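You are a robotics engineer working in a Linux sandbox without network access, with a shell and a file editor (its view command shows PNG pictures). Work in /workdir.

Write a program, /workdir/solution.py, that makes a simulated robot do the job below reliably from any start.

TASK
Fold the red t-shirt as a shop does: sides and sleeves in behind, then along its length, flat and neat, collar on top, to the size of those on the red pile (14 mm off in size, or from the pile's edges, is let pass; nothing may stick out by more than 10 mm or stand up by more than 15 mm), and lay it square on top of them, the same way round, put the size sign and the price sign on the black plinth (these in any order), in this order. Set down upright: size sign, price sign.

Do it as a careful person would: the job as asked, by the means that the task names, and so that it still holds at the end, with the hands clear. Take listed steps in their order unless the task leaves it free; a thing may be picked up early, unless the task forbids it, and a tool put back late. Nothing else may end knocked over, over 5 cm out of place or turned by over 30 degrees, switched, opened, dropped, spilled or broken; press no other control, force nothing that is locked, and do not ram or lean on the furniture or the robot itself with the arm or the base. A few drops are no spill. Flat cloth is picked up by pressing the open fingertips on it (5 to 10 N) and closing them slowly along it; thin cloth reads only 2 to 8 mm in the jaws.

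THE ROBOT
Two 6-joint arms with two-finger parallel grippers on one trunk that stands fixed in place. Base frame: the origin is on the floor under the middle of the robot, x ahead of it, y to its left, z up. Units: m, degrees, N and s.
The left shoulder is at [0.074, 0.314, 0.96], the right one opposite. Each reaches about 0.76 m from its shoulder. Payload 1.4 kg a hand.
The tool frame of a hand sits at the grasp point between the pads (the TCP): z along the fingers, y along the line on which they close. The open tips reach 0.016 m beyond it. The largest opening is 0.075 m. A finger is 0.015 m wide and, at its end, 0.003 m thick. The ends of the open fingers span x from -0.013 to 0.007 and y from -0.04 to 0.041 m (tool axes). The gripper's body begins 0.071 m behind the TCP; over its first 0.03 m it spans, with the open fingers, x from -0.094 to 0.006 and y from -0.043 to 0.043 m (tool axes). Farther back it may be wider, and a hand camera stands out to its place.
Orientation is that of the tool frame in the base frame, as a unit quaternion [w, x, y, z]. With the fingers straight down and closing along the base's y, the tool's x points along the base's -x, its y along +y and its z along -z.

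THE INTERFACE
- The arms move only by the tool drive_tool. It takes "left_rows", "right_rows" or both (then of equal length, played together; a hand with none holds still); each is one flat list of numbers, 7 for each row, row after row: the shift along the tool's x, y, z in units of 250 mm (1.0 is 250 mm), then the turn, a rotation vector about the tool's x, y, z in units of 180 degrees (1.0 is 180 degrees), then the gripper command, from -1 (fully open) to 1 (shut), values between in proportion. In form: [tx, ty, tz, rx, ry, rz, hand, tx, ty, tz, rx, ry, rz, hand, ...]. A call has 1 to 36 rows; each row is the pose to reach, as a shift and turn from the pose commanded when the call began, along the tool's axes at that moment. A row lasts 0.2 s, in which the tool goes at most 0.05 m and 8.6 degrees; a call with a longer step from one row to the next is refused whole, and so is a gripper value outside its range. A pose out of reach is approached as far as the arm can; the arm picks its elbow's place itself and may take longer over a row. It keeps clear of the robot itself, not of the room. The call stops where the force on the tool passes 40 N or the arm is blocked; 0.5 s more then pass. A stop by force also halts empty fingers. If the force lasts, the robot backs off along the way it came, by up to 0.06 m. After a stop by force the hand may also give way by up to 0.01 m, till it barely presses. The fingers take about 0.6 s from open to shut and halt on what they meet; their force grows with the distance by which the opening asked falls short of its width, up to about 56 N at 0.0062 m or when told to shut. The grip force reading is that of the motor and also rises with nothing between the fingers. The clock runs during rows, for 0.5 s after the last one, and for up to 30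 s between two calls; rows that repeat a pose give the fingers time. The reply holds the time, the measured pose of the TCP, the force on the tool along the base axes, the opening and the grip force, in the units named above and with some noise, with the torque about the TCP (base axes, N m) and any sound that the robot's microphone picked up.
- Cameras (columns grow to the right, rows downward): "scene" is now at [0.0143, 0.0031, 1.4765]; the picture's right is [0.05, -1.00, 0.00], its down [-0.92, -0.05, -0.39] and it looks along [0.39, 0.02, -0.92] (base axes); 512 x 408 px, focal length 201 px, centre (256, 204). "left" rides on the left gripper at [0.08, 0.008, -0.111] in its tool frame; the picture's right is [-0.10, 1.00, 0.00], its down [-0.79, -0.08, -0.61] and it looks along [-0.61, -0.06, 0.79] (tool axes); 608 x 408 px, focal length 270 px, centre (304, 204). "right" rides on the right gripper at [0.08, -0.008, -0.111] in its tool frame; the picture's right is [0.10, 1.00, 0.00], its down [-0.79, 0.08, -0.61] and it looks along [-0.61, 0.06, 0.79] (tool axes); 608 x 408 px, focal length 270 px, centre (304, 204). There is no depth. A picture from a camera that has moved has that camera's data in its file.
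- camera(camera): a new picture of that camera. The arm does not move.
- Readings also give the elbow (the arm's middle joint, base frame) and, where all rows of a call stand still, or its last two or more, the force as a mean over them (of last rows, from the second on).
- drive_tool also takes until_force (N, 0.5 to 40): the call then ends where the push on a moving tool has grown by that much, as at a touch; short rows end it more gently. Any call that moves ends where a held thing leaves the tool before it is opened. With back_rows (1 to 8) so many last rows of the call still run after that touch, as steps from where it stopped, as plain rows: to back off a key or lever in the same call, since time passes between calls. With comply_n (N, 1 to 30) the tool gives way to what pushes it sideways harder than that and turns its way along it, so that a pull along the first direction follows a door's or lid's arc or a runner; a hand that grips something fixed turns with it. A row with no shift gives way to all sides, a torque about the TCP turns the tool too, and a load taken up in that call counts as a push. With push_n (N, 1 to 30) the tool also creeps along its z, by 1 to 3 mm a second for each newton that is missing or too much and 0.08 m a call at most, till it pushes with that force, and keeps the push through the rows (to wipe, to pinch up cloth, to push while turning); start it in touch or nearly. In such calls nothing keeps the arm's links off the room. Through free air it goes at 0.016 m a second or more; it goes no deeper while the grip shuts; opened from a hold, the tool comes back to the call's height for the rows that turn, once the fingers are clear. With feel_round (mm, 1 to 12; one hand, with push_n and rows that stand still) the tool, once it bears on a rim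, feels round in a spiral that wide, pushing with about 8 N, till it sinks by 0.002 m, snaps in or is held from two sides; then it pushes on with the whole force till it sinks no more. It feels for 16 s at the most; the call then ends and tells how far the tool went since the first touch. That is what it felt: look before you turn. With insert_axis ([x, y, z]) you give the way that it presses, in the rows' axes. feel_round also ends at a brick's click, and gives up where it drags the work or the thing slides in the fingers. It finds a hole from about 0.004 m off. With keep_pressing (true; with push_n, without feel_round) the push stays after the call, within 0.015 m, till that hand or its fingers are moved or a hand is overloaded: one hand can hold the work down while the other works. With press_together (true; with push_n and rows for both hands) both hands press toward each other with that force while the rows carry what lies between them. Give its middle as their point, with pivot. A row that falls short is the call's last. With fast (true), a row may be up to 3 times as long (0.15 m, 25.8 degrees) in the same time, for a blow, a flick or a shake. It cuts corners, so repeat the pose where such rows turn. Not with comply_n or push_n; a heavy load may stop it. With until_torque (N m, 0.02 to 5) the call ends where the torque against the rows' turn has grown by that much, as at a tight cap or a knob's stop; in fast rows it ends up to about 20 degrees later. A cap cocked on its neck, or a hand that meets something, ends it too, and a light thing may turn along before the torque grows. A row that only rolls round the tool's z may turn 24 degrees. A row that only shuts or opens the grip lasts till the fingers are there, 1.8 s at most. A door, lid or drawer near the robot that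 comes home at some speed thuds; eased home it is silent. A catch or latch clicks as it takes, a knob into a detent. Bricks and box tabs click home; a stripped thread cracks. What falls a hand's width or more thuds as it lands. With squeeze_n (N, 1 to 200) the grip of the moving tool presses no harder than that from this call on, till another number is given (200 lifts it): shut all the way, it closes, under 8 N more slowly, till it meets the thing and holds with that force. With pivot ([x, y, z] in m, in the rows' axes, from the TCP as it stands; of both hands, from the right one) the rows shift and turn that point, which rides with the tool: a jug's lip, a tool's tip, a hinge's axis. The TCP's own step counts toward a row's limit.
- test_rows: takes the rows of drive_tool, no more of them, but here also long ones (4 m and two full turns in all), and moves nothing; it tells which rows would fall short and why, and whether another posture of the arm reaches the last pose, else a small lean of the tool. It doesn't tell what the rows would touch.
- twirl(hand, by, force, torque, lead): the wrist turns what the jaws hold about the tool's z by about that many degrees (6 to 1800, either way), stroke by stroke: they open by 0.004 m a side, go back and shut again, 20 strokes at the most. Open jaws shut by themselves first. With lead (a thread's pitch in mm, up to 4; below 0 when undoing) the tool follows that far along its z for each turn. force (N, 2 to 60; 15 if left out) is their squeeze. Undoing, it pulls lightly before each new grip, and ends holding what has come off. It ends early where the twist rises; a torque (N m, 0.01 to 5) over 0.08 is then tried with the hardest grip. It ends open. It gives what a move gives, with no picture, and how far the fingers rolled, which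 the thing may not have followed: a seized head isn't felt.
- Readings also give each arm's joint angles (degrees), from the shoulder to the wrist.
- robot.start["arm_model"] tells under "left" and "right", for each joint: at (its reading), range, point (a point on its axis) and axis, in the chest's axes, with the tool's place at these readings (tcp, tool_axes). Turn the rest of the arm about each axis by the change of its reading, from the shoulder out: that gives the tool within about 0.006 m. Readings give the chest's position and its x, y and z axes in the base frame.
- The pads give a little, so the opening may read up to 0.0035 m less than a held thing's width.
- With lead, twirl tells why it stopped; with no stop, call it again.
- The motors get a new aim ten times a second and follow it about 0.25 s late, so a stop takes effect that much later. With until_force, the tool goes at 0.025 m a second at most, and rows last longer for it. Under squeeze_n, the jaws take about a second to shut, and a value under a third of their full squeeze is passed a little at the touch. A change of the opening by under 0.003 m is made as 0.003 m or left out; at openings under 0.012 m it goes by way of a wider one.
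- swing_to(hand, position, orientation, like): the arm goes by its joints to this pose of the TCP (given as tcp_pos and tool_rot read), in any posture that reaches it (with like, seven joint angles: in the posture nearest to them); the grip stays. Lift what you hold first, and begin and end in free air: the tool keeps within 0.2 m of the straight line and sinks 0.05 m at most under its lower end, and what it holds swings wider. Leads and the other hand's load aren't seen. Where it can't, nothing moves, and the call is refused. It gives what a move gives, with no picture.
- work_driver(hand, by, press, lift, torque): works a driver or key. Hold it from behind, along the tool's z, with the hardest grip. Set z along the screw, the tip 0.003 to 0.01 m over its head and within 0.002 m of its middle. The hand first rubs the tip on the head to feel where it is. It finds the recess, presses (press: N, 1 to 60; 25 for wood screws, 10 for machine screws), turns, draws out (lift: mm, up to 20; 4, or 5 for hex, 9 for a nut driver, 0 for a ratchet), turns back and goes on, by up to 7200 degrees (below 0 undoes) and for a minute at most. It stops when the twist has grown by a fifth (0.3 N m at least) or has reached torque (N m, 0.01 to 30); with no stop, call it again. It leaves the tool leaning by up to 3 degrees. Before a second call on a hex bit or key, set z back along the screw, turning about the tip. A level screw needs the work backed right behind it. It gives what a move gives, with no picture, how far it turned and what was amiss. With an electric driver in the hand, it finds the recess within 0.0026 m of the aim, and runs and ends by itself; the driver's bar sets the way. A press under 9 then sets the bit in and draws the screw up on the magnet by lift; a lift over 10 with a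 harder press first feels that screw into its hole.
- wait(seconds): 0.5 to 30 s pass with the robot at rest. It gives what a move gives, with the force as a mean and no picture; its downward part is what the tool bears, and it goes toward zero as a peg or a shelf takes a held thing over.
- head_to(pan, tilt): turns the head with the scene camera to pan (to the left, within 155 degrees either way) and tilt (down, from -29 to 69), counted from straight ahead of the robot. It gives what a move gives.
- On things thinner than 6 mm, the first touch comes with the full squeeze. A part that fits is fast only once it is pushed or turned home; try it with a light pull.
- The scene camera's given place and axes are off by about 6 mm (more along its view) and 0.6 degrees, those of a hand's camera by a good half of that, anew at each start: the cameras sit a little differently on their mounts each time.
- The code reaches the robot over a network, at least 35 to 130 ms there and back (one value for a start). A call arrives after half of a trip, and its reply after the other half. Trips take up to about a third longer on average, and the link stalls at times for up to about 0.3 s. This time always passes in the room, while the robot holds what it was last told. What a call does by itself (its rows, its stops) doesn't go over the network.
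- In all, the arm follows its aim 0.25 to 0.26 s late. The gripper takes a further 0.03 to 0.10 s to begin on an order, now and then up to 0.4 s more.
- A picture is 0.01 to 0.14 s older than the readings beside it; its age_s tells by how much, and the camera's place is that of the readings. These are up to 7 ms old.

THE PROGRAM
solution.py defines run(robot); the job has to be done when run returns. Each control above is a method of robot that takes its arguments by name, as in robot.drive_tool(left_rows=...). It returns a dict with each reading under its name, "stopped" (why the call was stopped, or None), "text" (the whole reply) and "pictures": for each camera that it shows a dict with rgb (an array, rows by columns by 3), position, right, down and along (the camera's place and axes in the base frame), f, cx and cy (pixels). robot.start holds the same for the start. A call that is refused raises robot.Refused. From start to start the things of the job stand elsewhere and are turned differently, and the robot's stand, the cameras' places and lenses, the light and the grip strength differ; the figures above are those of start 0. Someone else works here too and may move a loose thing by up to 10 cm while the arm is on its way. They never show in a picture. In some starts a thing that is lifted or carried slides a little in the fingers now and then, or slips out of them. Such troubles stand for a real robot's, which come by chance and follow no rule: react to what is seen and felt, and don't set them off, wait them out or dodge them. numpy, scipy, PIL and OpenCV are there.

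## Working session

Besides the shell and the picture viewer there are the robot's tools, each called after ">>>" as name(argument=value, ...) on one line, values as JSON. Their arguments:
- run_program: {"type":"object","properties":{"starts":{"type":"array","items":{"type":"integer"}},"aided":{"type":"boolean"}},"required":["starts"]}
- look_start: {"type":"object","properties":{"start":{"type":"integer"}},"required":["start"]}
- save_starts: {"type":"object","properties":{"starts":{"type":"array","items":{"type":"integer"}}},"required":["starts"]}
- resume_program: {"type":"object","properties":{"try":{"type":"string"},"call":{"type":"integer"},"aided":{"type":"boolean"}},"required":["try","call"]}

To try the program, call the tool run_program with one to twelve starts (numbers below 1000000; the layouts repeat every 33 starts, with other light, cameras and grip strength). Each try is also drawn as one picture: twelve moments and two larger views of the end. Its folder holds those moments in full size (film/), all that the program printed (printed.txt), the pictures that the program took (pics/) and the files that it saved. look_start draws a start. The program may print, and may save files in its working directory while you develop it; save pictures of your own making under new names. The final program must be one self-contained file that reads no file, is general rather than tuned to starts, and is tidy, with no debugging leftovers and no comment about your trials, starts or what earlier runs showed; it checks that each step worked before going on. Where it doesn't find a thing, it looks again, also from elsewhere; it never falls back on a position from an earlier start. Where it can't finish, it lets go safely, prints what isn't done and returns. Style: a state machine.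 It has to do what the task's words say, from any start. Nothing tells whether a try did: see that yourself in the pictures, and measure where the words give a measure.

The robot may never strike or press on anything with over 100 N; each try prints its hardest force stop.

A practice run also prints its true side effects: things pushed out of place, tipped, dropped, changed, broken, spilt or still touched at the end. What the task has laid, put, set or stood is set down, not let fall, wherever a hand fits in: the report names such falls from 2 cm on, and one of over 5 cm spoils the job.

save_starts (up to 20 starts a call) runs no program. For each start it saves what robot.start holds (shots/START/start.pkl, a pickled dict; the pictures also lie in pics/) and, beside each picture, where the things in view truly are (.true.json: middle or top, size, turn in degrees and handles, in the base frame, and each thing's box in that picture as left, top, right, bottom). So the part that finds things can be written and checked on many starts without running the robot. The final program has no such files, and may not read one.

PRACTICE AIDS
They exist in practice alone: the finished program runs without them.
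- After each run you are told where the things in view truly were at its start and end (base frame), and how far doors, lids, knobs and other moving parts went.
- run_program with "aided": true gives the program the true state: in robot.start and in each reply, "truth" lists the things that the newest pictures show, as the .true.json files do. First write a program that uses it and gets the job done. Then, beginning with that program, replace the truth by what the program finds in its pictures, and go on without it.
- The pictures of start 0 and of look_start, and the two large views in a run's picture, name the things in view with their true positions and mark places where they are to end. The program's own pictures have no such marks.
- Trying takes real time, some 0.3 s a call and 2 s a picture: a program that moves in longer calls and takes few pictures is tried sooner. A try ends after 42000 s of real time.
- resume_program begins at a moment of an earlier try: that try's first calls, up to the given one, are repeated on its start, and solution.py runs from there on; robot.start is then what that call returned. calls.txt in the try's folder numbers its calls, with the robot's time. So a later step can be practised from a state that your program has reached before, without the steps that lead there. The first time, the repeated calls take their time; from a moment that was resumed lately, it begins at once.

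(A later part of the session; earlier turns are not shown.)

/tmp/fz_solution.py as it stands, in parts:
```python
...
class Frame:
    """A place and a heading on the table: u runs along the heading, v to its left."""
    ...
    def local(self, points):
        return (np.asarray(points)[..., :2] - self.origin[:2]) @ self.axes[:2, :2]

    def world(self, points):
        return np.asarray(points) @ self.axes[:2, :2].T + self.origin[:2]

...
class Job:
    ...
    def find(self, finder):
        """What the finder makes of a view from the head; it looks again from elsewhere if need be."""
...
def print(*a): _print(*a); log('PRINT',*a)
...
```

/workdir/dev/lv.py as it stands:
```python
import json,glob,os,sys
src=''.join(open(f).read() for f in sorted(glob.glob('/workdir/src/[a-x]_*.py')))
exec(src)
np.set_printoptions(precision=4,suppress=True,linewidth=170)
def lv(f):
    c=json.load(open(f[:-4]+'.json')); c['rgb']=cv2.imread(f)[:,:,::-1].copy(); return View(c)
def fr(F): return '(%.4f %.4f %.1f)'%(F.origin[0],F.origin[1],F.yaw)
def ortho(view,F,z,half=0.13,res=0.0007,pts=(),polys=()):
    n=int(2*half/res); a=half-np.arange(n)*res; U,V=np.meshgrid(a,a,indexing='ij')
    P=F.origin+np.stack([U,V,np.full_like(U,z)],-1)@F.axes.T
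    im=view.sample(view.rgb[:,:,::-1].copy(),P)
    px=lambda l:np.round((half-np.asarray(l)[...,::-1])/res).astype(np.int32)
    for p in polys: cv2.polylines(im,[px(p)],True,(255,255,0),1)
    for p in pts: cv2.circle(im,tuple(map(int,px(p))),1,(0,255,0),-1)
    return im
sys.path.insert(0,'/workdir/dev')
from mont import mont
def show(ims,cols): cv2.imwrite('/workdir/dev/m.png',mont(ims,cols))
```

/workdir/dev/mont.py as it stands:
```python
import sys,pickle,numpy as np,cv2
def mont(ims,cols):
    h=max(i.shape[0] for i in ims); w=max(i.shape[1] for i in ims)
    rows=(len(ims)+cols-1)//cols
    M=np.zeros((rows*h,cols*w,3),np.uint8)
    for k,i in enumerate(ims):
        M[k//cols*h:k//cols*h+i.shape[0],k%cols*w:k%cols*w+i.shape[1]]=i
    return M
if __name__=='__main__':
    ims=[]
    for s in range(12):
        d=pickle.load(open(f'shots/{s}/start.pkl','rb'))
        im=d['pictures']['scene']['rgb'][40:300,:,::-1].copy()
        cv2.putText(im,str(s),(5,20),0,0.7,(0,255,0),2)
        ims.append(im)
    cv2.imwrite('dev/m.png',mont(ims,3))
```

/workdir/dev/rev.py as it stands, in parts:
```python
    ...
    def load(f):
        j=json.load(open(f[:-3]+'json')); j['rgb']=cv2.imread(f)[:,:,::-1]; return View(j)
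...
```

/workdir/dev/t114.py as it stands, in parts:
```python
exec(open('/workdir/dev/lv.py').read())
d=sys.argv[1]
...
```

View /workdir/dev/m.png

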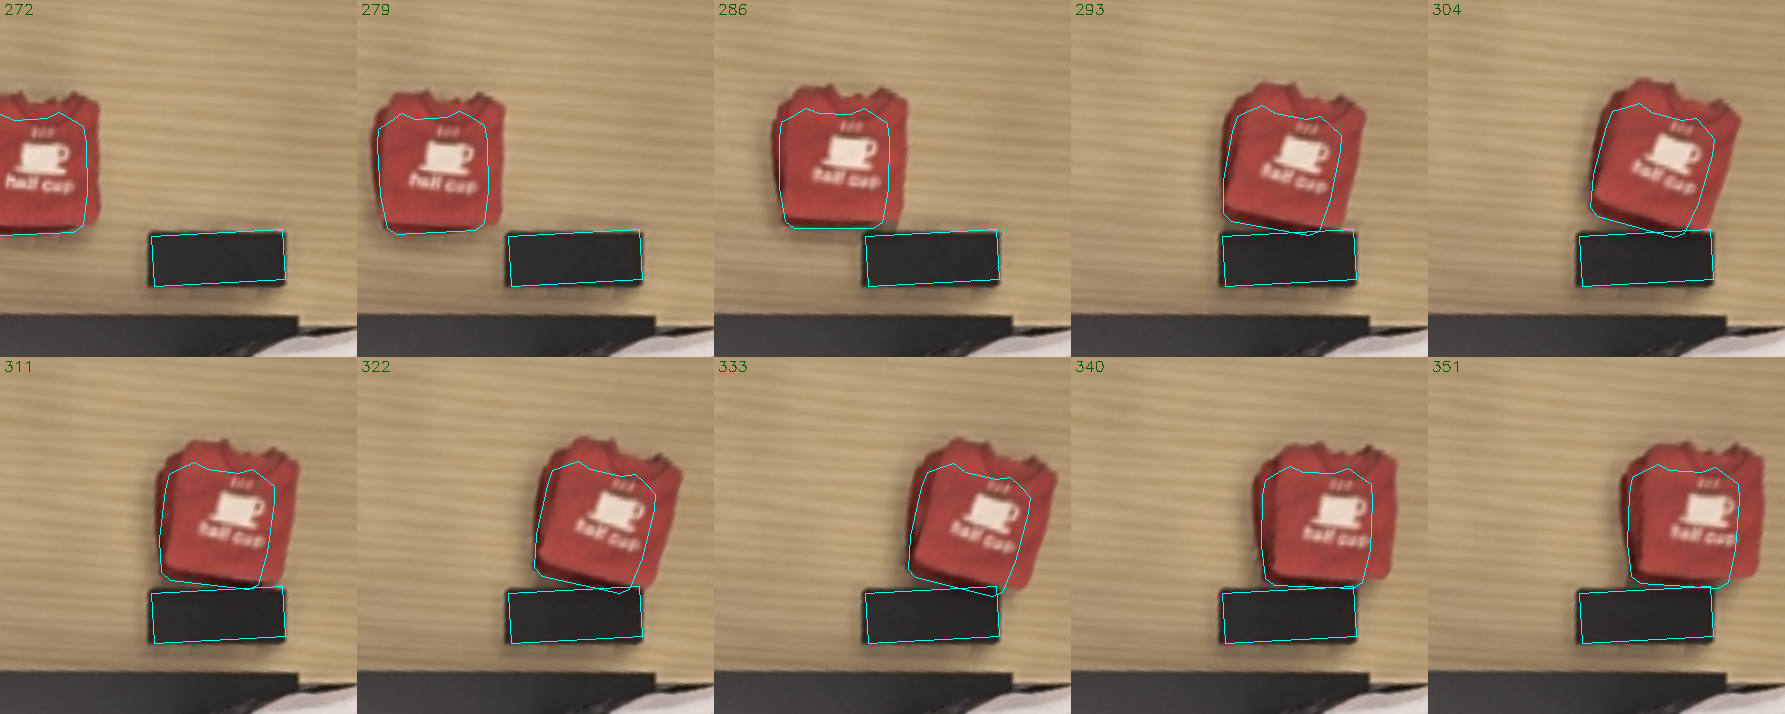

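```bash
cd /workdir && cat dev/dbg.py; ls runs/113_start4211; grep -v "^ *$" runs/113_start4211/log.txt | tail -45 | cut -c1-220
```

```text
# ======== development aids
import time, json, os, glob, traceback
np.set_printoptions(precision=4,suppress=True,linewidth=170)
T0=time.time()
LOG=open('log.txt','w',buffering=1)
def log(*a): LOG.write(' '.join(str(x) for x in a)+'\n')
_print=print
def print(*a): _print(*a); log('PRINT',*a)
_play=Arms.play
NC=[0]; TEXT=[]; LT=[0]; TRUTH={}
class Spy:
    def __init__(s,r): s.r=r
    def __getattr__(s,k):
        f=getattr(s.r,k)
        if k in('start','Refused'): return f
        def g(**kw):
            NC[0]+=1; r=f(**kw); LT[0]=r.get('t',LT[0])
            for t in r.get('truth') or []:
                n=t['name']+('' if 'folded' not in t['name'] else 'T' if t['centre'][2]>0.76 else 'B'); TRUTH[n]=t
            if k=='drive_tool': TEXT.append(r['text'])
            return r
        return g
_init=Arms.__init__
def init(self,robot): _init(self,Spy(robot))
Arms.__init__=init
def play(self,rows,**o):
    TEXT.clear(); ok=_play(self,rows,**o); l=self.reading
    extra=[x[:250] for x in '\n'.join(TEXT).split('\n') if x and not x.startswith(('left_','right_','chest','head','t:','left joints','right joints'))]
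    for hand,rr in rows.items():
        want=rr[-1][0]; tip,R=self.tip(hand)
        log(f"  #{NC[0]} t={l['t']} {hand[0]} n={len(rr)} tip={((tip-UP*TABLE)*1000).round(1)} d={((self.read_pose(hand)[0]-want)*1000).round(0)} z={R[:,2].round(2)} F={l[hand+'_force']} w={l[hand+'_gripper_width']*1000:.1f} gf={l[hand+'_finger_force']} wall={time.time()-T0:.0f}",o or '',extra or '','' if ok else 'NOTOK')
    return ok
Arms.play=play
NS=[0]; STATE=['']
def snap(arms,cam,name):
    v=arms.calibration.view(*arms.shot(cam)); keep(v,cam,name); return v
def keep(v,cam,name):
    NS[0]+=1; f='v%02d_%s_%s'%(NS[0],name,cam[0]); cv2.imwrite(f+'.png',v.rgb[:,:,::-1])
    json.dump(dict(position=v.origin.tolist(),right=v.axes[:,0].tolist(),down=v.axes[:,1].tolist(),along=v.axes[:,2].tolist(),f=v.focal,cx=v.centre[0]+.5,cy=v.centre[1]+.5),open(f+'.json','w'))
    log('  pic',f)
Arms.look=lambda self,cam: snap(self,cam,STATE[0])
def fr(F): return '(%.4f %.4f %.1f)'%(F.origin[0],F.origin[1],F.yaw)
def number(): return int(os.getcwd().split('start')[-1])
def counter():
    try: k=int(open('/workdir/dev/counter').read())
    except Exception: k=0
    open('/workdir/dev/counter','w').write(str(k+1)); return k
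def profile(view,shirt,name):
    l=shirt.local(view.lift(view.cloth_edges(),0.005)); out=[]
    for s in (1,-1):
        row=[]
        for u in (0.02,0.07,0.12,0.17,0.22,0.27,0.31):
            m=(np.abs(l[:,0]-u)<0.012)&(l[:,1]*s>0.04)&(l[:,1]*s<0.16)
            row.append(np.median(l[m,1]*s)*1000 if m.sum()>2 else np.nan)
        out.append(row)
    out=np.array(out); f=lambda r:' '.join('%4.0f'%x for x in r)
    log('  PROF %-14s'%name,'L',f(out[0]),'| R',f(out[1]),'| W',f(out.sum(0)))
def overhead(arms,hand,point,dist=0.33):
    best=None
    for yaw in range(-120,121,15):
      for tilt in range(-10,46,5):
        rot=attitude(yaw,tilt); ray=rot@unit(vec(-0.42,0,0.9)); cam=point-ray*dist; pos=cam-rot@HAND_CAMERA
        P=Posture(hand,pos,rot)
        if P.reachable(0.022) and np.all(np.abs(P.joints)<(135,107,163,79,70,108)) and (best is None or ray[2]<best[0]): best=(ray[2],pos+rot@TIP,rot)
    arms.travel(hand,best[1],best[2],FULL_OPEN)
def measure(arms,F,name,hand='right',z=0.0,side=True,dist=0.33):
    overhead(arms,hand,F.at(0,0,z),dist)
    v=snap(arms,hand,name+'top'); l=F.local(v.lift(v.cloth_edges(),z+0.01)); l=l[np.abs(l).max(1)<0.125]
    if len(l)>5: log('MEAS',name,fr(F),'u',np.percentile(l[:,0]*1000,(0.3,99.7)).round(),'v',np.percentile(l[:,1]*1000,(0.3,99.7)).round(),'size',np.diff(np.percentile(l*1000,(0.3,99.7),axis=0),axis=0).round())
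    if side:
        a=bearing(F.origin-arm_base(hand)); t=F.at(0,0,z+0.08)-turn("z",a)[:,0]*0.15; arms.travel(hand,t,lean_to_reach(hand,t,attitude(a,45)),FULL_OPEN); snap(arms,hand,name+'side')
    arms.park(hand)
def truths(tag):
    for n,t in TRUTH.items():
        if n=='red t-shirt': log('  TRUE',tag,'shirt',t['centre'],'top',t['top_z'],'own',t['own_corners'][:2],'neck',t['neck'])
        elif 'folded' in n and tag in('line_up','fetch_pile','stack','return_pile','place_signs','end'): log('  TRUE',tag,n[-1],t['centre'],t['yaw'],t['tilt'])
        elif 'sign' in n and tag in('clear_room','place_signs','end'): log('  TRUE',tag,n,t['centre'],t['yaw'],t['tilt'])
def enc(x):
    if isinstance(x,Frame): return dict(F=[*x.origin[:2],x.yaw])
    if isinstance(x,np.ndarray): return dict(A=x.tolist())
    if isinstance(x,dict): return dict(D={k:enc(v) for k,v in x.items()})
    if isinstance(x,(list,tuple)): return [enc(v) for v in x]
    return x.item() if isinstance(x,np.generic) else x
def dec(x):
    if isinstance(x,list): return [dec(v) for v in x]
    if isinstance(x,dict): return Frame(x['F'][:2],x['F'][2]) if 'F' in x else np.array(x['A']) if 'A' in x else {k:dec(v) for k,v in x['D'].items()}
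    return x
SAVED=[]; BEFORE={}; STOP=[None]; FIRST=[None]
class Stop(Exception): pass
def traced(name,f):
    def g(self):
        if FIRST[0]: first=FIRST.pop(); FIRST.append(None); return getattr(self,first)
        STATE[0]=name; a=self.arms
        SAVED.append(dict(t=LT[0],call=NC[0],state=name,job={k:enc(v) for k,v in self.__dict__.items() if k not in('robot','arms','visits','troubles')},cal=enc(a.calibration.__dict__),aim=enc(a.aim),opening=a.opening)); json.dump(SAVED,open('states.json','w'))
        log('STATE',name,'call',NC[0],'t',LT[0],'shirt',self.shirt and fr(self.shirt),'pile',self.pile and fr(self.pile))
        if name in BEFORE: BEFORE[name](self)
        if STOP[0]==name: raise Stop()
        try: return f(self)
        except Failed: log(traceback.format_exc(limit=-3)); raise
        finally: truths(name)
    g.__name__=name; return g
_src=open('/workdir/src/g_job.py').read()
import re as _re
for _n in _re.findall(r'def (\w+)\(self\):',_src[_src.index('--- states'):]):
    if not _n.startswith('find_'): setattr(Job,_n,traced(_n,getattr(Job,_n)))
_fs=Job.find_shirt
def _find_shirt(self,*a,**k):
    v=_fs(self,*a,**k); log('  found',fr(self.shirt)); profile(v,self.shirt,STATE[0]); return v
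Job.find_shirt=_find_shirt
_fp=Job.find_package
def _find_package(self):
    want=self.shirt; v=_fp(self); l=self.shirt.local(block_edges(v,self.shirt,PACKAGE,0.024)); log('  package',fr(self.shirt),'want',fr(want),'size',(np.ptp(l,axis=0)*1000).round()); return v
Job.find_package=_find_package
_fsl=find_sleeve
def find_sleeve(view,shirt,sign):
    f=_fsl(view,shirt,sign); log('  sleeve swing %.1f'%(sign*(f.yaw-shirt.yaw))); return f
_ls=Job.locate_sign
def _locate(self,view,name):
    b=_ls(self,view,name); t=TRUTH.get(name); log('  sign',name,fr(b.frame),b.base,t and (((b.frame.origin-t['centre'])[:2]*1000).round(),round(wrap(b.frame.yaw-t['yaw'],180)))); return b
Job.locate_sign=_locate
_ms=move_sign
def move_sign(arms,sign,grip,goal,route):
    log('  MOVE',grip.hand,'heading',grip.heading,'tilt',grip.tilt,fr(sign.frame),'->',fr(goal.frame),len(route)); return _ms(arms,sign,grip,goal,route)
_sc=sign_contrast
def sign_contrast(*a):
    c=_sc(*a); log('  CONTRAST %.3f'%c); return c
_pp=plan_push
def plan_push(pile,goal,stances,blocks):
    push,(h,o,p)=r=_pp(pile,goal,stances,blocks); truths('fetch_pile'); log('  PUSH',h,'open %.0f'%(o*1000),'z',p[2][1][:,2].round(2),fr(push.start),'->',fr(push.end),'goal',fr(goal),'offset %.0f'%(push.offset*1000)); return r
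def setup(job): pass
def run(robot):
    job=Job(robot); t=robot.start['t']
    if t>1:
        for f in sorted(glob.glob('/workdir/runs/*_start%d/states.json'%number()),reverse=True):
            s=[s for s in json.load(open(f)) if abs(s['t']-t)<0.06]
            if s: break
        s=s[0]; log('resumed',f,s['state']); job.__dict__.update({k:dec(v) for k,v in s['job'].items()}); job.arms.calibration.__dict__.update(dec(s['cal']))
        job.arms.aim={h:tuple(p) for h,p in dec(s['aim']).items()}; job.arms.opening=s['opening']; FIRST[0]=s['state']; NC[0]=s['call']+1
    setup(job)
    try: job.run()
    except Stop: pass
    except Exception: log('CRASH',traceback.format_exc()); _print('CRASH')
    log('END t',LT[0])
def stereo(arms,F,name,hand='right',z=0.045):
    overhead(arms,hand,F.at(0,0,z),0.27); log('STEREO',name,fr(F),z); snap(arms,hand,name+'A')
    t,r=arms.target(hand); d=unit((arm_base(hand)-t)*(1,1,0))
    arms.move(hand,t+0.05*d); arms.robot.wait(seconds=0.5); snap(arms,hand,name+'B')
    log('TOP',name,TRUTH.get('red t-shirt',{}).get('top_z'),TRUTH.get('red t-shirt',{}).get('centre'))
calls.txt
film
film.png
log.txt
pics
printed.txt
solution.py
states.json
v01_survey_s.json
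v01_survey_s.png
v02_survey_s.json
v02_survey_s.png
v03_survey_s.json
v03_survey_s.png
v04_survey_s.json
v04_survey_s.png
v05_survey_s.json
v05_survey_s.png
v06_clear_room_s.json
v06_clear_room_s.png
v07_clear_room_s.json
v07_clear_room_s.png
v08_clear_room_l.json
v08_clear_room_l.png
v09_clear_room_l.json
v09_clear_room_l.png
v10_clear_room_s.json
v10_clear_room_s.png
v11_clear_room_s.json
v11_clear_room_s.png
v12_clear_room_l.json
v12_clear_room_l.png
v13_clear_room_l.json
v13_clear_room_l.png
v14_clear_room_s.json
v14_clear_room_s.png
v15_clear_room_s.json
v15_clear_room_s.png
v16_centre_shirt_s.json
v16_centre_shirt_s.png
v17_centre_shirt_s.json
v17_centre_shirt_s.png
v18_fold_hem_corner_s.json
v18_fold_hem_corner_s.png
v19_fold_hem_corner_s.json
v19_fold_hem_corner_s.png
v20_fold_side_s.json
v20_fold_side_s.png
v21_fold_side_s.json
v21_fold_side_s.png
v22_fold_hem_corner_s.json
v22_fold_hem_corner_s.png
v23_fold_hem_corner_s.json
v23_fold_hem_corner_s.png
v24_fold_side_s.json
v24_fold_side_s.png
v25_fold_side_s.json
v25_fold_side_s.png
v26_turn_round_s.json
v26_turn_round_s.png
v27_turn_round_s.json
v27_turn_round_s.png
v28_turn_round_s.json
v28_turn_round_s.png
v29_fold_length_s.json
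v29_fold_length_s.png
v30_line_up_s.json
v30_line_up_s.png
v31_line_up_s.json
v31_line_up_s.png
v32_line_up_s.json
v32_line_up_s.png
v33_fetch_pile_s.json
v33_fetch_pile_s.png
v34_fetch_pile_s.json
v34_fetch_pile_s.png
v35_fetch_pile_s.json
v35_fetch_pile_s.png
v36_fetch_pile_s.json
v36_fetch_pile_s.png
v37_pktop_l.json
v37_pktop_l.png
v38_stack_s.json
v38_stack_s.png
v39_stack_l.json
v39_stack_l.png
v40_stack_r.json
v40_stack_r.png
v41_flatten_s.json
v41_flatten_s.png
v42_laidtop_r.json
v42_laidtop_r.png
v43_return_pile_s.json
v43_return_pile_s.png
v44_return_pile_s.json
v44_return_pile_s.png
v45_return_pile_s.json
v45_return_pile_s.png
v46_return_pile_s.json
v46_return_pile_s.png
v47_finaltop_r.json
v47_finaltop_r.png
v48_finalside_r.json
v48_finalside_r.png
v49_place_signs_s.json
v49_place_signs_s.png
v50_place_signs_s.json
v50_place_signs_s.png
v51_place_signs_l.json
v51_place_signs_l.png
v52_place_signs_l.json
v52_place_signs_l.png
v53_place_signs_s.json
v53_place_signs_s.png
v54_place_signs_s.json
v54_place_signs_s.png
v55_place_signs_r.json
v55_place_signs_r.png
v56_place_signs_r.json
v56_place_signs_r.png
v57_place_signs_s.json
v57_place_signs_s.png
v58_place_signs_s.json
v58_place_signs_s.png
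v59_place_signs_r.json
v59_place_signs_r.png
v60_place_signs_r.json
v60_place_signs_r.png
v61_place_signs_r.json
v61_place_signs_r.png
v62_place_signs_s.json
v62_place_signs_s.png
v63_place_signs_s.json
v63_place_signs_s.png
v64_place_signs_l.json
v64_place_signs_l.png
v65_place_signs_l.json
v65_place_signs_l.png
v66_place_signs_s.json
v66_place_signs_s.png
v67_place_signs_s.json
v67_place_signs_s.png
v68_place_signs_r.json
v68_place_signs_r.png
v69_place_signs_r.json
v69_place_signs_r.png
v70_place_signs_r.json
v70_place_signs_r.png
v71_place_signs_s.json
v71_place_signs_s.png
v72_place_signs_s.json
v72_place_signs_s.png
  #327 t=668.3 l n=22 tip=[188.2 577.2 233.2] d=[-2.  1. -1.] z=[ 0.02  0.06 -1.  ] F=[2.0, 2.4, 2.0] w=56.0 gf=0.1 wall=2328   
  TRUE place_signs shirt [0.677, -0.449, 0.791] top 0.808 own [[0.736, -0.447, 0.79], [0.728, -0.477, 0.789]] neck [0.754, -0.464, 0.782]
  TRUE place_signs size sign [0.392, 0.004, 0.761] 1.0 0
  TRUE place_signs price sign [0.41, -0.537, 0.776] -90.0 0
  TRUE place_signs B [0.678, -0.458, 0.75] -99.0 0
  TRUE place_signs T [0.684, -0.449, 0.77] -103.0 0
STATE place_signs call 327 t 668.3 shirt (0.4206 0.0700 -1.4) pile (0.6758 -0.4638 -7.7)
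  pic v66_place_signs_s
  sign size sign (0.3895 0.0003 0.9) 0.0 (array([-3., -4.]), 0)
  pic v67_place_signs_s
  sign price sign (0.4018 -0.5455 84.7) 0.015 (array([-8., -9.]), -5)
  #330 t=673.6 r n=22 tip=[387.1   0.5  82. ] d=[-2.  0.  2.] z=[ 0. -0. -1.] F=[4.5, 3.3, -1.3] w=55.6 gf=0.1 wall=2332   
  pic v68_place_signs_r
  sign size sign (0.3913 -0.0008 0.6) 0.0 (array([-1., -5.]), 0)
  #332 t=674.9 r n=2 tip=[388.7  -0.1  53.9] d=[-3.  1.  1.] z=[ 0. -0. -1.] F=[0.7, 0.2, 1.2] w=55.6 gf=0.1 wall=2333   
  pic v69_place_signs_r
  CONTRAST 0.142
  CONTRAST 0.153
  #334 t=676.4 r n=4 tip=[390.4   0.8  14.3] d=[-1.  2.  1.] z=[ 0. -0. -1.] F=[-2.5, -0.8, 0.3] w=55.6 gf=0.1 wall=2335   
  #335 t=679.3 r n=6 tip=[390.4   0.5  13.2] d=[-1.  1.  0.] z=[ 0.  0. -1.] F=[2.8, 3.3, 1.1] w=25.2 gf=32.4 wall=2337 {'squeeze_n': 30}  
  MOVE right heading 0 tilt 0 (0.3913 -0.0008 0.6) -> (0.4050 -0.4570 -90.0) 43
  #336 t=680.2 r n=2 tip=[389.4   0.7  24.6] d=[-2.  2. -1.] z=[ 0. -0. -1.] F=[1.0, -0.2, -2.4] w=25.2 gf=31.9 wall=2338   
  #338 t=690.0 r n=43 tip=[ 403.7 -455.4   48. ] d=[-1.  2. -1.] z=[-0.  0. -1.] F=[3.8, -1.9, -0.6] w=25.2 gf=31.9 wall=2347   
  #339 t=691.3 r n=4 tip=[ 403.4 -455.8   29.2] d=[-2.  1.  1.] z=[ 0. -0. -1.] F=[0.1, -0.2, 1.8] w=25.2 gf=31.9 wall=2348   
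  #340 t=692.9 r n=4 tip=[ 403.4 -456.2   28.3] d=[-2.  1.  0.] z=[-0. -0. -1.] F=[0.4, -0.1, 0.3] w=55.6 gf=0.0 wall=2349 {'squeeze_n': 200}  
  #341 t=694.6 r n=6 tip=[ 403.1 -455.5   94.2] d=[-2.  1. -0.] z=[-0.  0. -1.] F=[0.4, 0.5, -2.4] w=55.6 gf=0.0 wall=2350   
  pic v70_place_signs_r
  #343 t=697.9 r n=9 tip=[ 180.3 -569.1  232. ] d=[-1.  3. -1.] z=[-0.01 -0.04 -1.  ] F=[2.8, -4.3, -0.3] w=55.6 gf=0.0 wall=2353   
  TRUE place_signs shirt [0.677, -0.449, 0.791] top 0.808 own [[0.736, -0.447, 0.79], [0.728, -0.477, 0.789]] neck [0.754, -0.464, 0.782]
  TRUE place_signs size sign [0.408, -0.452, 0.776] -88.0 0
  TRUE place_signs price sign [0.41, -0.537, 0.776] -90.0 0
  TRUE place_signs B [0.678, -0.458, 0.75] -99.0 0
  TRUE place_signs T [0.684, -0.449, 0.77] -103.0 0
STATE place_signs call 343 t 697.9 shirt (0.4206 0.0700 -1.4) pile (0.6758 -0.4638 -7.7)
  pic v71_place_signs_s
  sign size sign (0.4012 -0.4625 -89.5) 0.015 (array([ -7., -10.]), -1)
  pic v72_place_signs_s
  sign price sign (0.4024 -0.5470 83.1) 0.015 (array([ -8., -10.]), -7)
  TRUE place_signs shirt [0.677, -0.449, 0.791] top 0.808 own [[0.736, -0.447, 0.79], [0.728, -0.477, 0.789]] neck [0.754, -0.464, 0.782]
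  TRUE place_signs size sign [0.408, -0.452, 0.776] -88.0 0
  TRUE place_signs price sign [0.41, -0.537, 0.776] -90.0 0
  TRUE place_signs B [0.678, -0.458, 0.75] -99.0 0
  TRUE place_signs T [0.684, -0.449, 0.77] -103.0 0
PRINT The job is done.
END t 697.9
```

```bash
cd /workdir && cat src/e_cloth.py
```

```text
# ---------------------------------------------------------------- handling cloth

PINCH_OPENING, PINCH_FORCE = 0.03, 10
SCOOP = 7.5  # the lean that puts the outer finger on the table while the inner one is on several layers
HOLDS_CLOTH, HOLDS_LAYERS = 0.001, 0.0022  # the jaws read more than this with cloth, or folded cloth, between them


def holding(arms, hands, least=HOLDS_CLOTH):
    return all(arms.width(hand) > least for hand in hands)


def pinch(arms, grips, opening=PINCH_OPENING, least=HOLDS_CLOTH):
    """Sets one fingertip on the cloth and one beside its edge, and draws the outer one to the inner one.

    Each hand's grip is a point on the edge, the direction into the cloth and the hand's attitude. If a hand catches
    less than `least`, the hands back off the table, where opening would rumple the cloth.
    """
    middles = {hand: edge + inward * (opening / 2 - 0.004) for hand, (edge, inward, _) in grips.items()}
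    for hand, (_, _, rot) in grips.items():
        arms.travel(hand, middles[hand] + 0.05 * UP, rot, opening)
    for height, speed in ((0.008, 0.08), (-0.001, 0.03)):
        arms.follow({hand: [(middles[hand] + height * UP, rot)] for hand, (_, _, rot) in grips.items()}, speed=speed)
    arms.bear_down(list(grips), PINCH_FORCE)
    stages = [*np.arange(0.0055, 0.75 * opening, 0.0055) / opening, 1, 1]
    arms.play({hand: [(arms.aim[hand][0] + inward * opening / 2 * min(1.2 * shut + 0.1, 1), arms.aim[hand][1],
                       opening * (1 - shut)) for shut in stages] for hand, (_, inward, _) in grips.items()})
    if not holding(arms, grips, least):
        arms.shift({hand: 0.018 * UP - 0.008 * inward for hand, (_, inward, _) in grips.items()}, speed=0.06)
        raise Failed("the fingers caught too little cloth")


def carry(arms, paths, speed):
    if not arms.follow(paths, speed=speed) or not holding(arms, paths):
        raise Failed("the cloth did not come along")


def smooth_out(arms, hands, direction, height, stroke):
    """Lets go and brushes on over the cloth, which lays the pinched edge flat."""
    arms.shift({hand: UP * (height - arms.height(hand)) for hand in hands}, opening=PINCH_OPENING)
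    for _ in range(2):
        arms.shift({hand: UP * np.clip(height - arms.height(hand), -0.004, 0.004) + direction * stroke / 2
                    for hand in hands}, speed=0.06)
    arms.rise(hands, height + 0.07)


def press_and_drag(arms, holds, frames, opening=0.04, depth=0.003, above=0.025):
    """Presses the open fingertips on the cloth and slides it over the table through the frames.

    Each hand's hold is a place and a heading in those frames, and a lean to the side.
    """
    paths = {hand: [] for hand in holds}
    for frame, (hand, (u, v, heading, side)) in itertools.product(frames, holds.items()):
        tip = frame.at(u, v, -depth)
        rot = lean_to_reach(hand, tip + 0.01 * UP, attitude(frame.yaw + heading, 0, side), slack=0.018)
        paths[hand].append((tip + UP * abs(rot[2, 1]) * opening / 2, rot))

    def over_start(hand, height):
        tip, rot = paths[hand][0]
        return tip + height * UP, lean_to_reach(hand, tip + height * UP, rot, slack=0.016)

    for hand in sorted(holds, key=lambda hand: paths[hand][0][0][0]):
        if np.linalg.norm(arms.tip(hand)[0] - paths[hand][0][0]) > 0.15:
            arms.travel(hand, *over_start(hand, above + 0.045), opening)
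    for height, speed in ((above + 0.045, 0.1), (above, 0.08), (0, 0.04)):
        arms.follow({hand: [over_start(hand, height)] for hand in holds}, speed=speed)
    if not (arms.follow({hand: path[1:] for hand, path in paths.items()}, speed=0.07) and arms.catch_up(holds)):
        raise Failed("the hands were stopped while sliding the t-shirt")
    arms.rise(list(holds), above + 0.045)


# ---------------------------------------------------------------- the folds

CUFF_SLANT = bearing(CUFF_TOP - CUFF_LOW)
CORNER_FOLD = {"left": 0.08, "right": 0.069}  # how far from the shirt's middle the side folds are laid
SLEEVE_FOLD = {"left": 0.075, "right": 0.07}
CUFF_SHARE, SLEEVE_SHIFT = 0.7, (0.006, 0.018)
LENGTH_FOLD = 0.155  # how far from the hem the cross fold is laid
SHOULDER_GRIP = {"left": 0.003, "right": 0.0055}  # how far outside a shoulder's corner the fingertips close
STRIP_LENGTH = STRIP[:, 0].max()
HEM_REACH = 0.6  # the farthest x to which the hands can bring the shoulders
LAY_GRIP, LAY_OPENING = (0.085, 0.053), 0.066  # where the package's edge is pinched, and the opening for it
LAY_SPREAD = LAY_GRIP[1] + 0.002  # keeps the cloth taut between the hands
LAY_ALLOWANCE = (0.005, -0.002)  # for the way that the cloth settles as it is laid down
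LAY_TILT = {"left": 36, "right": 30}

# The ways of the hands, ahead and up, that lift the package till it hangs and that lay it down again.
LIFT_PATH = ((-0.002, 0.02), (-0.007, 0.05), (-0.022, 0.082), (-0.04, 0.12), (-0.07, 0.155), (-0.11, 0.17))
LAY_PATH = ((-0.146, 0.167), (-0.137, 0.137), (-0.096, 0.106), (-0.05, 0.065), (-0.018, 0.034), (0, 0.018))
BRUSH_PATH = ((0.051, PINCH_OPENING), (0.074, 0.07), (0.087, 0.04))  # ahead of the middle, and the opening
PATS = ((0.047, 0.05), (0.003, 0.058), (-0.048, 0.058), (-0.022, 0.05))


def flap_path(arms, hand, shirt, goal, top, headings, count):
    """The arc on which the hand turns a pinched flap over to the goal, given as for the shirt's left side."""
    sign = SIGN[hand]
    start = shirt.local(arms.tip(hand)[0]) * (1, sign)
    tilt, path = np.degrees(np.arccos(-arms.target(hand)[1][2, 2])), []
    for share in np.linspace(0, 1, count + 1)[1:]:
        over = (1 - np.cos(np.pi * share)) / 2
        u, v = start + (goal - start) * (share, over)
        tip = shirt.at(u, sign * v, top * np.sin(np.pi * share) + 0.017 * share)
        yaw = shirt.yaw + sign * np.interp(over, (0, 1), headings)
        tilt = max(tilt, least_tilt(hand, tip, yaw, 0.016 + 0.004 * share))
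        path.append((tip, attitude(yaw, tilt)))
    return path


def fold_corner(arms, hand, shirt):
    """Turns the corner of the hem over, which begins the side fold."""
    sign, fold, rot = SIGN[hand], CORNER_FOLD[hand], attitude(shirt.yaw)
    inward = -sign * rot[:, 1]
    pinch(arms, {hand: (shirt.at(0.022, sign * HEM_CORNER[1]), inward, rot)})
    u, v = shirt.local(arms.tip(hand)[0]) * (1, sign)
    carry(arms, {hand: flap_path(arms, hand, shirt, vec(u, 2 * fold - v), 0.6 * (v - fold), (0, 0), 8)}, 0.08)
    smooth_out(arms, (hand,), inward, 0.013, 0.03)


def find_sleeve(view, shirt, sign):
    """The frame in which the open shirt's outline fits one sleeve, which may have swung about its shoulder."""
    points = view.lift(view.cloth_edges(), CLOTH)
    u, v = (shirt.local(points) * (1, sign)).T
    points, shoulder = points[(u > 0.12) & (np.abs(v - 0.19) < 0.07)], SHOULDER * (1, sign)
    fits = [fit_outline(points, shirt.moved(*shoulder, sign * swing).moved(*-shoulder), SHIRT,
                        lambda local: (sign * local[:, 1] > 0.148) & (local[:, 0] > 0.18), (0.01, 0.005, 0.002))
            for swing in (0, 10, 20)]
    sleeve, count = max(fits, key=lambda fit: fit[1])
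    if count < 25:
        raise Failed("the sleeve does not lie open")
    return sleeve


def fold_sleeve(arms, hand, shirt, sleeve):
    """Turns the sleeve and the rest of its side over."""
    sign, fold = SIGN[hand], SLEEVE_FOLD[hand]
    cuff = sleeve.at(*(CUFF_LOW + CUFF_SHARE * (CUFF_TOP - CUFF_LOW)) * (1, sign))
    far = np.linalg.norm((cuff - arm_base(hand))[:2])
    yaw = sleeve.yaw + sign * (CUFF_SLANT - np.interp(far, (0.5, 0.56), (0, 20)))
    inward = -sign * attitude(yaw)[:, 1]
    tilt = max(least_tilt(hand, cuff + step, yaw) for step in (0.05 * UP, PINCH_OPENING * inward - 0.01 * UP))
    pinch(arms, {hand: (cuff, inward, attitude(yaw, tilt))})
    u, v = sleeve.local(arms.tip(hand)[0]) * (1, sign)
    headings = (sign * (yaw - shirt.yaw), -CUFF_SLANT)
    path = flap_path(arms, hand, shirt, vec(u, 2 * fold - v) + SLEEVE_SHIFT, 0.55 * (v - fold), headings, 12)
    carry(arms, {hand: path}, 0.1)
    smooth_out(arms, (hand,), -sign * path[-1][1][:, 1], 0.013 if hand == "left" else 0.016, 0.05)


def check_side(view, shirt, sign, length):
    """Makes sure that a side of the shirt lies folded in over this length from the hem."""
    u, v = (shirt.local(view.lift(view.cloth_edges(), FOLD_EDGE)) * (1, sign)).T
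    v = v[(u > 0.008) & (u < length) & (v > 0.03) & (v < 0.16)]
    if len(v) < 3 or np.percentile(v, 90) > 0.118:
        raise Failed("the side did not stay folded")


def quarter_turn(arms, strip, goal):
    """Turns the strip to the left: half way to the goal, or from there to the goal."""
    start, end = strip.moved(STRIP_LENGTH / 2, 0), goal.moved(STRIP_LENGTH / 2, 0)
    if end.yaw - start.yaw > 110:
        holds, end = {"left": (0.115, 0.02, -15, 0), "right": (-0.115, -0.045, -60, 0)}, start.towards(end, 0.5)
    else:
        holds = {"left": (0.115, -0.02, -122, -8), "right": (-0.11, -0.04, -165, 0)}
    press_and_drag(arms, holds, start.way_to(end))


def shoulder_corner(view, strip, sign):
    points = strip.local(view.lift(view.cloth_edges(), FOLD_EDGE)) * (1, sign)
    points = points[(np.abs(points - (0.32, 0.081)) < (0.06, 0.029)).all(1)]
    if len(points) < 5:
        raise Failed("a shoulder of the t-shirt is hidden")
    outward = points.sum(1)
    return strip.at(*points[outward > outward.max() - 0.003].mean(0) * (1, sign))


def fold_across(arms, view, strip):
    """Takes the strip, whose collar points at the robot, by the shoulders and lays them on the hem.

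    Gives the frame of the package that this makes.
    """
    tilt, grips, yaws = 32, {}, {}
    for hand in HANDS:
        corner, yaw = shoulder_corner(view, strip, -SIGN[hand]), strip.yaw + SIGN[hand] * 58
        roll = Posture(hand, corner, attitude(yaw, tilt)).joints[5]
        yaw += roll - np.clip(roll, -105, 105)
        rot, yaws[hand] = attitude(yaw, tilt, SIGN[hand] * SCOOP), (yaw, strip.yaw + SIGN[hand] * 130)
        ahead, left, _ = turn("z", yaw).T
        grips[hand] = (corner - SHOULDER_GRIP[hand] * ahead, SIGN[hand] * left, rot)
    pinch(arms, grips, 0.034, HOLDS_LAYERS)
    held = {hand: strip.local(arms.tip(hand)[0]) - (0, SIGN[hand] * 0.004) for hand in HANDS}
    pull = strip.origin[0] - HEM_REACH
    if pull > 0.005:
        way = ((0.2 * pull, 0.012), (pull, 0.025))
        carry(arms, {hand: [(strip.at(u + back, v, z), grips[hand][2]) for back, z in way]
                     for hand, (u, v) in held.items()}, 0.08)
        strip = strip.moved(pull, 0)
    paths = {hand: [] for hand in HANDS}
    for over, (hand, (u, v)) in itertools.product((1 - np.cos(np.linspace(0, np.pi, 17)[1:])) / 2, held.items()):
        height = np.interp(over, (0, 0.03, 0.12, 0.85, 1), (0.02, 0.045, 0.075, 0.075, 0.03))
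        tip = strip.at(u + 2 * (LENGTH_FOLD - u) * over, v, height)
        rot = attitude(np.interp(over, (0, 1), yaws[hand]), tilt)
        paths[hand].append((tip, lean_to_reach(hand, tip, rot, slack=0.016)))
    carry(arms, paths, 0.12)
    smooth_out(arms, HANDS, -strip.axes[:, 0], 0.027, 0.035)
    return strip.moved(LENGTH_FOLD - LENGTH / 2, 0, -180)


def shift_package(arms, hand, package, goal):
    """Slides the package over the table, with the hand leaning ahead only, so that both fingers bear."""
    frames = [frame.moved(-0.008, 0) for frame in package.way_to(goal)]
    for tilt, heading in itertools.product(range(0, 46, 3), sorted(range(-90, 91, 10), key=abs)):
        if all(reachable(hand, frame.at(0, 0, 0.01), attitude(frame.yaw + heading, tilt), 0.02) for frame in frames):
            break
    else:
        raise Failed(f"the {hand} hand can't reach the folded t-shirt")
    path = [(frame.at(0, 0, -0.001), attitude(frame.yaw + heading, tilt)) for frame in frames]
    tip, rot = path[0]
    arms.travel(hand, tip + 0.08 * UP, lean_to_reach(hand, tip + 0.08 * UP, rot, slack=0.016), FULL_OPEN)
    for height, speed in ((0.035, 0.08), (0, 0.04)):
        arms.move(hand, tip + height * UP, rot, speed=speed)
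    if not (arms.follow({hand: path[1:]}, speed=0.07) and arms.catch_up([hand])):
        raise Failed("the hand was stopped while sliding the t-shirt")
    arms.rise([hand], 0.08)


def lay_pose(hand, frame, u, v, z, scoop=0.0):
    """A hand's pose at its side of a folded shirt, closing along the shirt's length."""
    tip = frame.at(u, SIGN[hand] * v, z)
    rot = frame.axes @ turn("y", scoop) @ attitude(-90 * SIGN[hand], LAY_TILT[hand])
    return tip, lean_to_reach(hand, tip, rot, most=65, slack=0.016)


def hem_left_behind(arms, hand, package):
    """Whether cloth hangs out ahead of the fingers, under them."""
    view = arms.look(hand)
    steps = np.array([[(ahead, 0, -down) for ahead in (0.015, 0.02, 0.025)] for down in (0.02, 0.03, 0.04)])
    return view.sample(view.red_mask().astype(np.float32), arms.tip(hand)[0] + steps @ package.axes.T).mean() > 0.4


def lift_package(arms, package, opening):
    """Takes the package by shoulders and hem and lifts it till it hangs. Gives the u at which each hand holds it."""
    u, v = LAY_GRIP
    pinch(arms, {hand: (package.at(u, SIGN[hand] * v), -package.axes[:, 0],
                        lay_pose(hand, package, u - opening / 2, v, 0.05, SCOOP)[1]) for hand in HANDS}, opening)
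    held = {hand: package.local(arms.tip(hand)[0])[0] for hand in HANDS}
    paths = {hand: [lay_pose(hand, package, held[hand] + ahead, LAY_SPREAD, z, SCOOP * (z < 0.1))
                    for ahead, z in LIFT_PATH] for hand in HANDS}
    arms.follow({hand: path[:3] for hand, path in paths.items()}, speed=0.1)
    if not holding(arms, HANDS, HOLDS_LAYERS) or any(hem_left_behind(arms, hand, package) for hand in HANDS):
        arms.follow({hand: path[1::-1] for hand, path in paths.items()}, speed=0.1)
        smooth_out(arms, HANDS, package.axes[:, 0], 0.02, 0.04)
        raise Failed("the fingers did not catch all the layers")
    carry(arms, {hand: path[3:] for hand, path in paths.items()}, 0.1)
    return held


def lay_on_pile(arms, held, pile):
    """Hangs the package over the pile's near edge and lays it down from there."""
    paths = {hand: [lay_pose(hand, pile, u + ahead, LAY_SPREAD, PILE_TOP + z) for ahead, z in LAY_PATH]
             for hand, u in held.items()}
    carry(arms, {hand: path[:1] for hand, path in paths.items()}, 0.1)
    carry(arms, {hand: path[1:] for hand, path in paths.items()}, 0.08)
    brush_out(arms, pile)


def brush_out(arms, pile):
    """Lets go and draws the shoulders out between the fingers, which then open wide, lest they drag the cloth along."""
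    arms.grip(HANDS, PINCH_OPENING, 2)
    for u, opening in BRUSH_PATH:
        ends = {hand: lay_pose(hand, pile, u, LAY_SPREAD, PILE_TOP + 0.024) for hand in HANDS}
        arms.follow({hand: [(tip + UP * abs(rot[2, 1]) * opening / 2, rot)] for hand, (tip, rot) in ends.items()},
                    opening, speed=0.05)
    arms.rise(HANDS, PILE_TOP + 0.06)


def pat_down(arms, pile):
    """Presses the bulges out of the collar and the folds of the shirt on the pile."""
    arms.grip(HANDS, 0.046)
    for u, v in PATS:
        arms.follow({hand: [lay_pose(hand, pile, u, v, PILE_TOP + z) for z in (0.05, 0.004, 0.004, 0.05)]
                     for hand in HANDS}, speed=0.07)
    arms.rise(HANDS, PILE_TOP + 0.1)
```

```bash
cd /workdir && cat > dev/t115.py <<'EOF'
exec(open('/workdir/dev/lv.py').read())
import re
rows=[]
pl={}
for s in range(33):
    for f in glob.glob('shots/%d/pics/*.true.json'%s):
        j=json.load(open(f)); j=j if isinstance(j,list) else j.get('things',j)
        for t in j:
            if 'plinth' in t['name']: pl[s]=t.get('centre') or t.get('top')
for f in sorted(glob.glob('runs/*/log.txt')):
    r=int(f.split('/')[1][:3]); s=int(f.split('start')[1].split('/')[0])
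    if r<int(sys.argv[1]): continue
    T=open(f).read()
    m=re.search(r'STATE stack .* pile \((\S+) (\S+) (\S+)\)',T)
    if not m: continue
    k=T.find('MEAS laid')
    if k<0: continue
    sh=re.search(r'TRUE end shirt (\[.*?\]) .* neck (\[.*?\])',T[k:]); tp=re.search(r'TRUE end T (\[.*?\]) (\S+)',T[k:])
    if not(sh and tp): continue
    F=Frame(eval(tp[1]),float(tp[2])+90)
    off=F.local(np.array(eval(sh[1])))*1000; nk=F.local(np.array(eval(sh[2])))*1000
    est=F.local(vec(float(m[1]),float(m[2])))*1000
    P=Frame(pl[s%33],0).world(PLINTH) if s%33 in pl else None
    gaps=[gap(Frame((float(a),float(b)),float(c)).world(PILE),P)*1000 for a,b,c in re.findall(r'PUSH .*?\] \((\S+) (\S+) (\S+)\)',T)] if P is not None else [0]
    rows.append((float(m[1]),r,s,s%33,off,nk,est,float(m[3])-F.yaw,len(gaps),min(gaps or [99])))
for x in sorted(rows,key=lambda x:x[0]):
    if x[0]<0.47 or x[-1]<22: print('x %.3f run %d start %d L%d off %s neck %s est %s dyaw %.0f pushes %d gap %.0f'%(x[0],x[1],x[2],x[3],x[4].round(),x[5].round(),x[6].round(),*x[7:]))
A=np.array([[x[0],*x[4],*x[5],*x[6]] for x in rows])
for a,b in ((0.38,0.44),(0.44,0.48),(0.48,0.52),(0.52,0.56),(0.56,0.62)):
    k=(A[:,0]>=a)&(A[:,0]<b); print(a,b,k.sum(),A[k,1:].mean(0).round(1),A[k,1:].std(0).round(1))
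EOF
python3 dev/t115.py 85
```

```text
x 0.432 run 113 start 4217 L26 off [-9. -2.] neck [72. -2.] est [-0.  4.] dyaw 1 pushes 6 gap 34
x 0.435 run 96 start 4019 L26 off [-4. -5.] neck [75. -9.] est [2. 2.] dyaw 1 pushes 6 gap 38
x 0.440 run 112 start 4107 L15 off [-9.  3.] neck [78. -4.] est [-3.  2.] dyaw 2 pushes 4 gap 6
x 0.442 run 89 start 3059 L23 off [-17.   3.] neck [70. -3.] est [13.  4.] dyaw 2 pushes 6 gap 43
x 0.445 run 96 start 4016 L23 off [-8.  3.] neck [79. -4.] est [14.  3.] dyaw 2 pushes 6 gap 44
x 0.446 run 112 start 4104 L12 off [-9. -0.] neck [73.  3.] est [-6.  1.] dyaw 2 pushes 4 gap 9
x 0.449 run 96 start 4022 L29 off [-10.   1.] neck [81. -1.] est [-9.  2.] dyaw 2 pushes 5 gap 46
x 0.450 run 113 start 4214 L23 off [-8. -2.] neck [80. -1.] est [14.  3.] dyaw 1 pushes 6 gap 40
x 0.451 run 89 start 3127 L25 off [-7.  1.] neck [86. 10.] est [ 6. -4.] dyaw 1 pushes 4 gap 41
x 0.453 run 113 start 4220 L29 off [-7.  2.] neck [83. -1.] est [-10.   3.] dyaw 2 pushes 5 gap 48
x 0.461 run 113 start 4232 L8 off [-4.  2.] neck [79. -6.] est [-12.  -2.] dyaw 2 pushes 8 gap 8
x 0.465 run 96 start 4001 L8 off [-5.  4.] neck [81. -8.] est [-12.  -3.] dyaw 0 pushes 8 gap 4
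x 0.466 run 112 start 4110 L18 off [-17.  -3.] neck [72. -9.] est [-3. 10.] dyaw 1 pushes 6 gap 11
x 0.467 run 112 start 4122 L30 off [-10.   1.] neck [72. -5.] est [-0.  7.] dyaw 1 pushes 9 gap 8
x 0.468 run 89 start 3011 L8 off [-6.  4.] neck [83.  1.] est [-12.  -3.] dyaw 2 pushes 7 gap 6
x 0.493 run 89 start 3133 L31 off [-10.   5.] neck [74. -6.] est [12. -3.] dyaw -0 pushes 4 gap 17
x 0.528 run 89 start 3052 L16 off [-6.  3.] neck [78.  4.] est [-7. -7.] dyaw -0 pushes 6 gap 7
x 0.541 run 112 start 4125 L0 off [-7.  1.] neck [75. -6.] est [-2. -2.] dyaw -0 pushes 3 gap 20
x 0.541 run 89 start 3003 L0 off [-7.  2.] neck [79. -5.] est [-2.  1.] dyaw 0 pushes 3 gap 19
0.38 0.44 2 [-6.4 -3.4 73.9 -5.2  0.9  3.1] [2.9 1.3 1.6 3.7 1.1 0.8]
0.44 0.48 14 [-8.3  1.  78.7 -2.6 -1.   1. ] [4.3 2.3 4.8 4.7 9.7 4.4]
0.48 0.52 14 [-6.5  0.8 78.4 -6.6  0.1 -1.6] [3.3 2.6 6.5 7.8 5.2 2.7]
0.52 0.56 12 [-7.7 -0.6 78.7 -5.   1.6  0.9] [1.4 3.1 2.5 5.9 5.1 2.8]
0.56 0.62 6 [-8.1  0.8 77.4 -4.  -0.8  0.1] [3.9 1.9 3.6 4.4 3.9 5.5]
```

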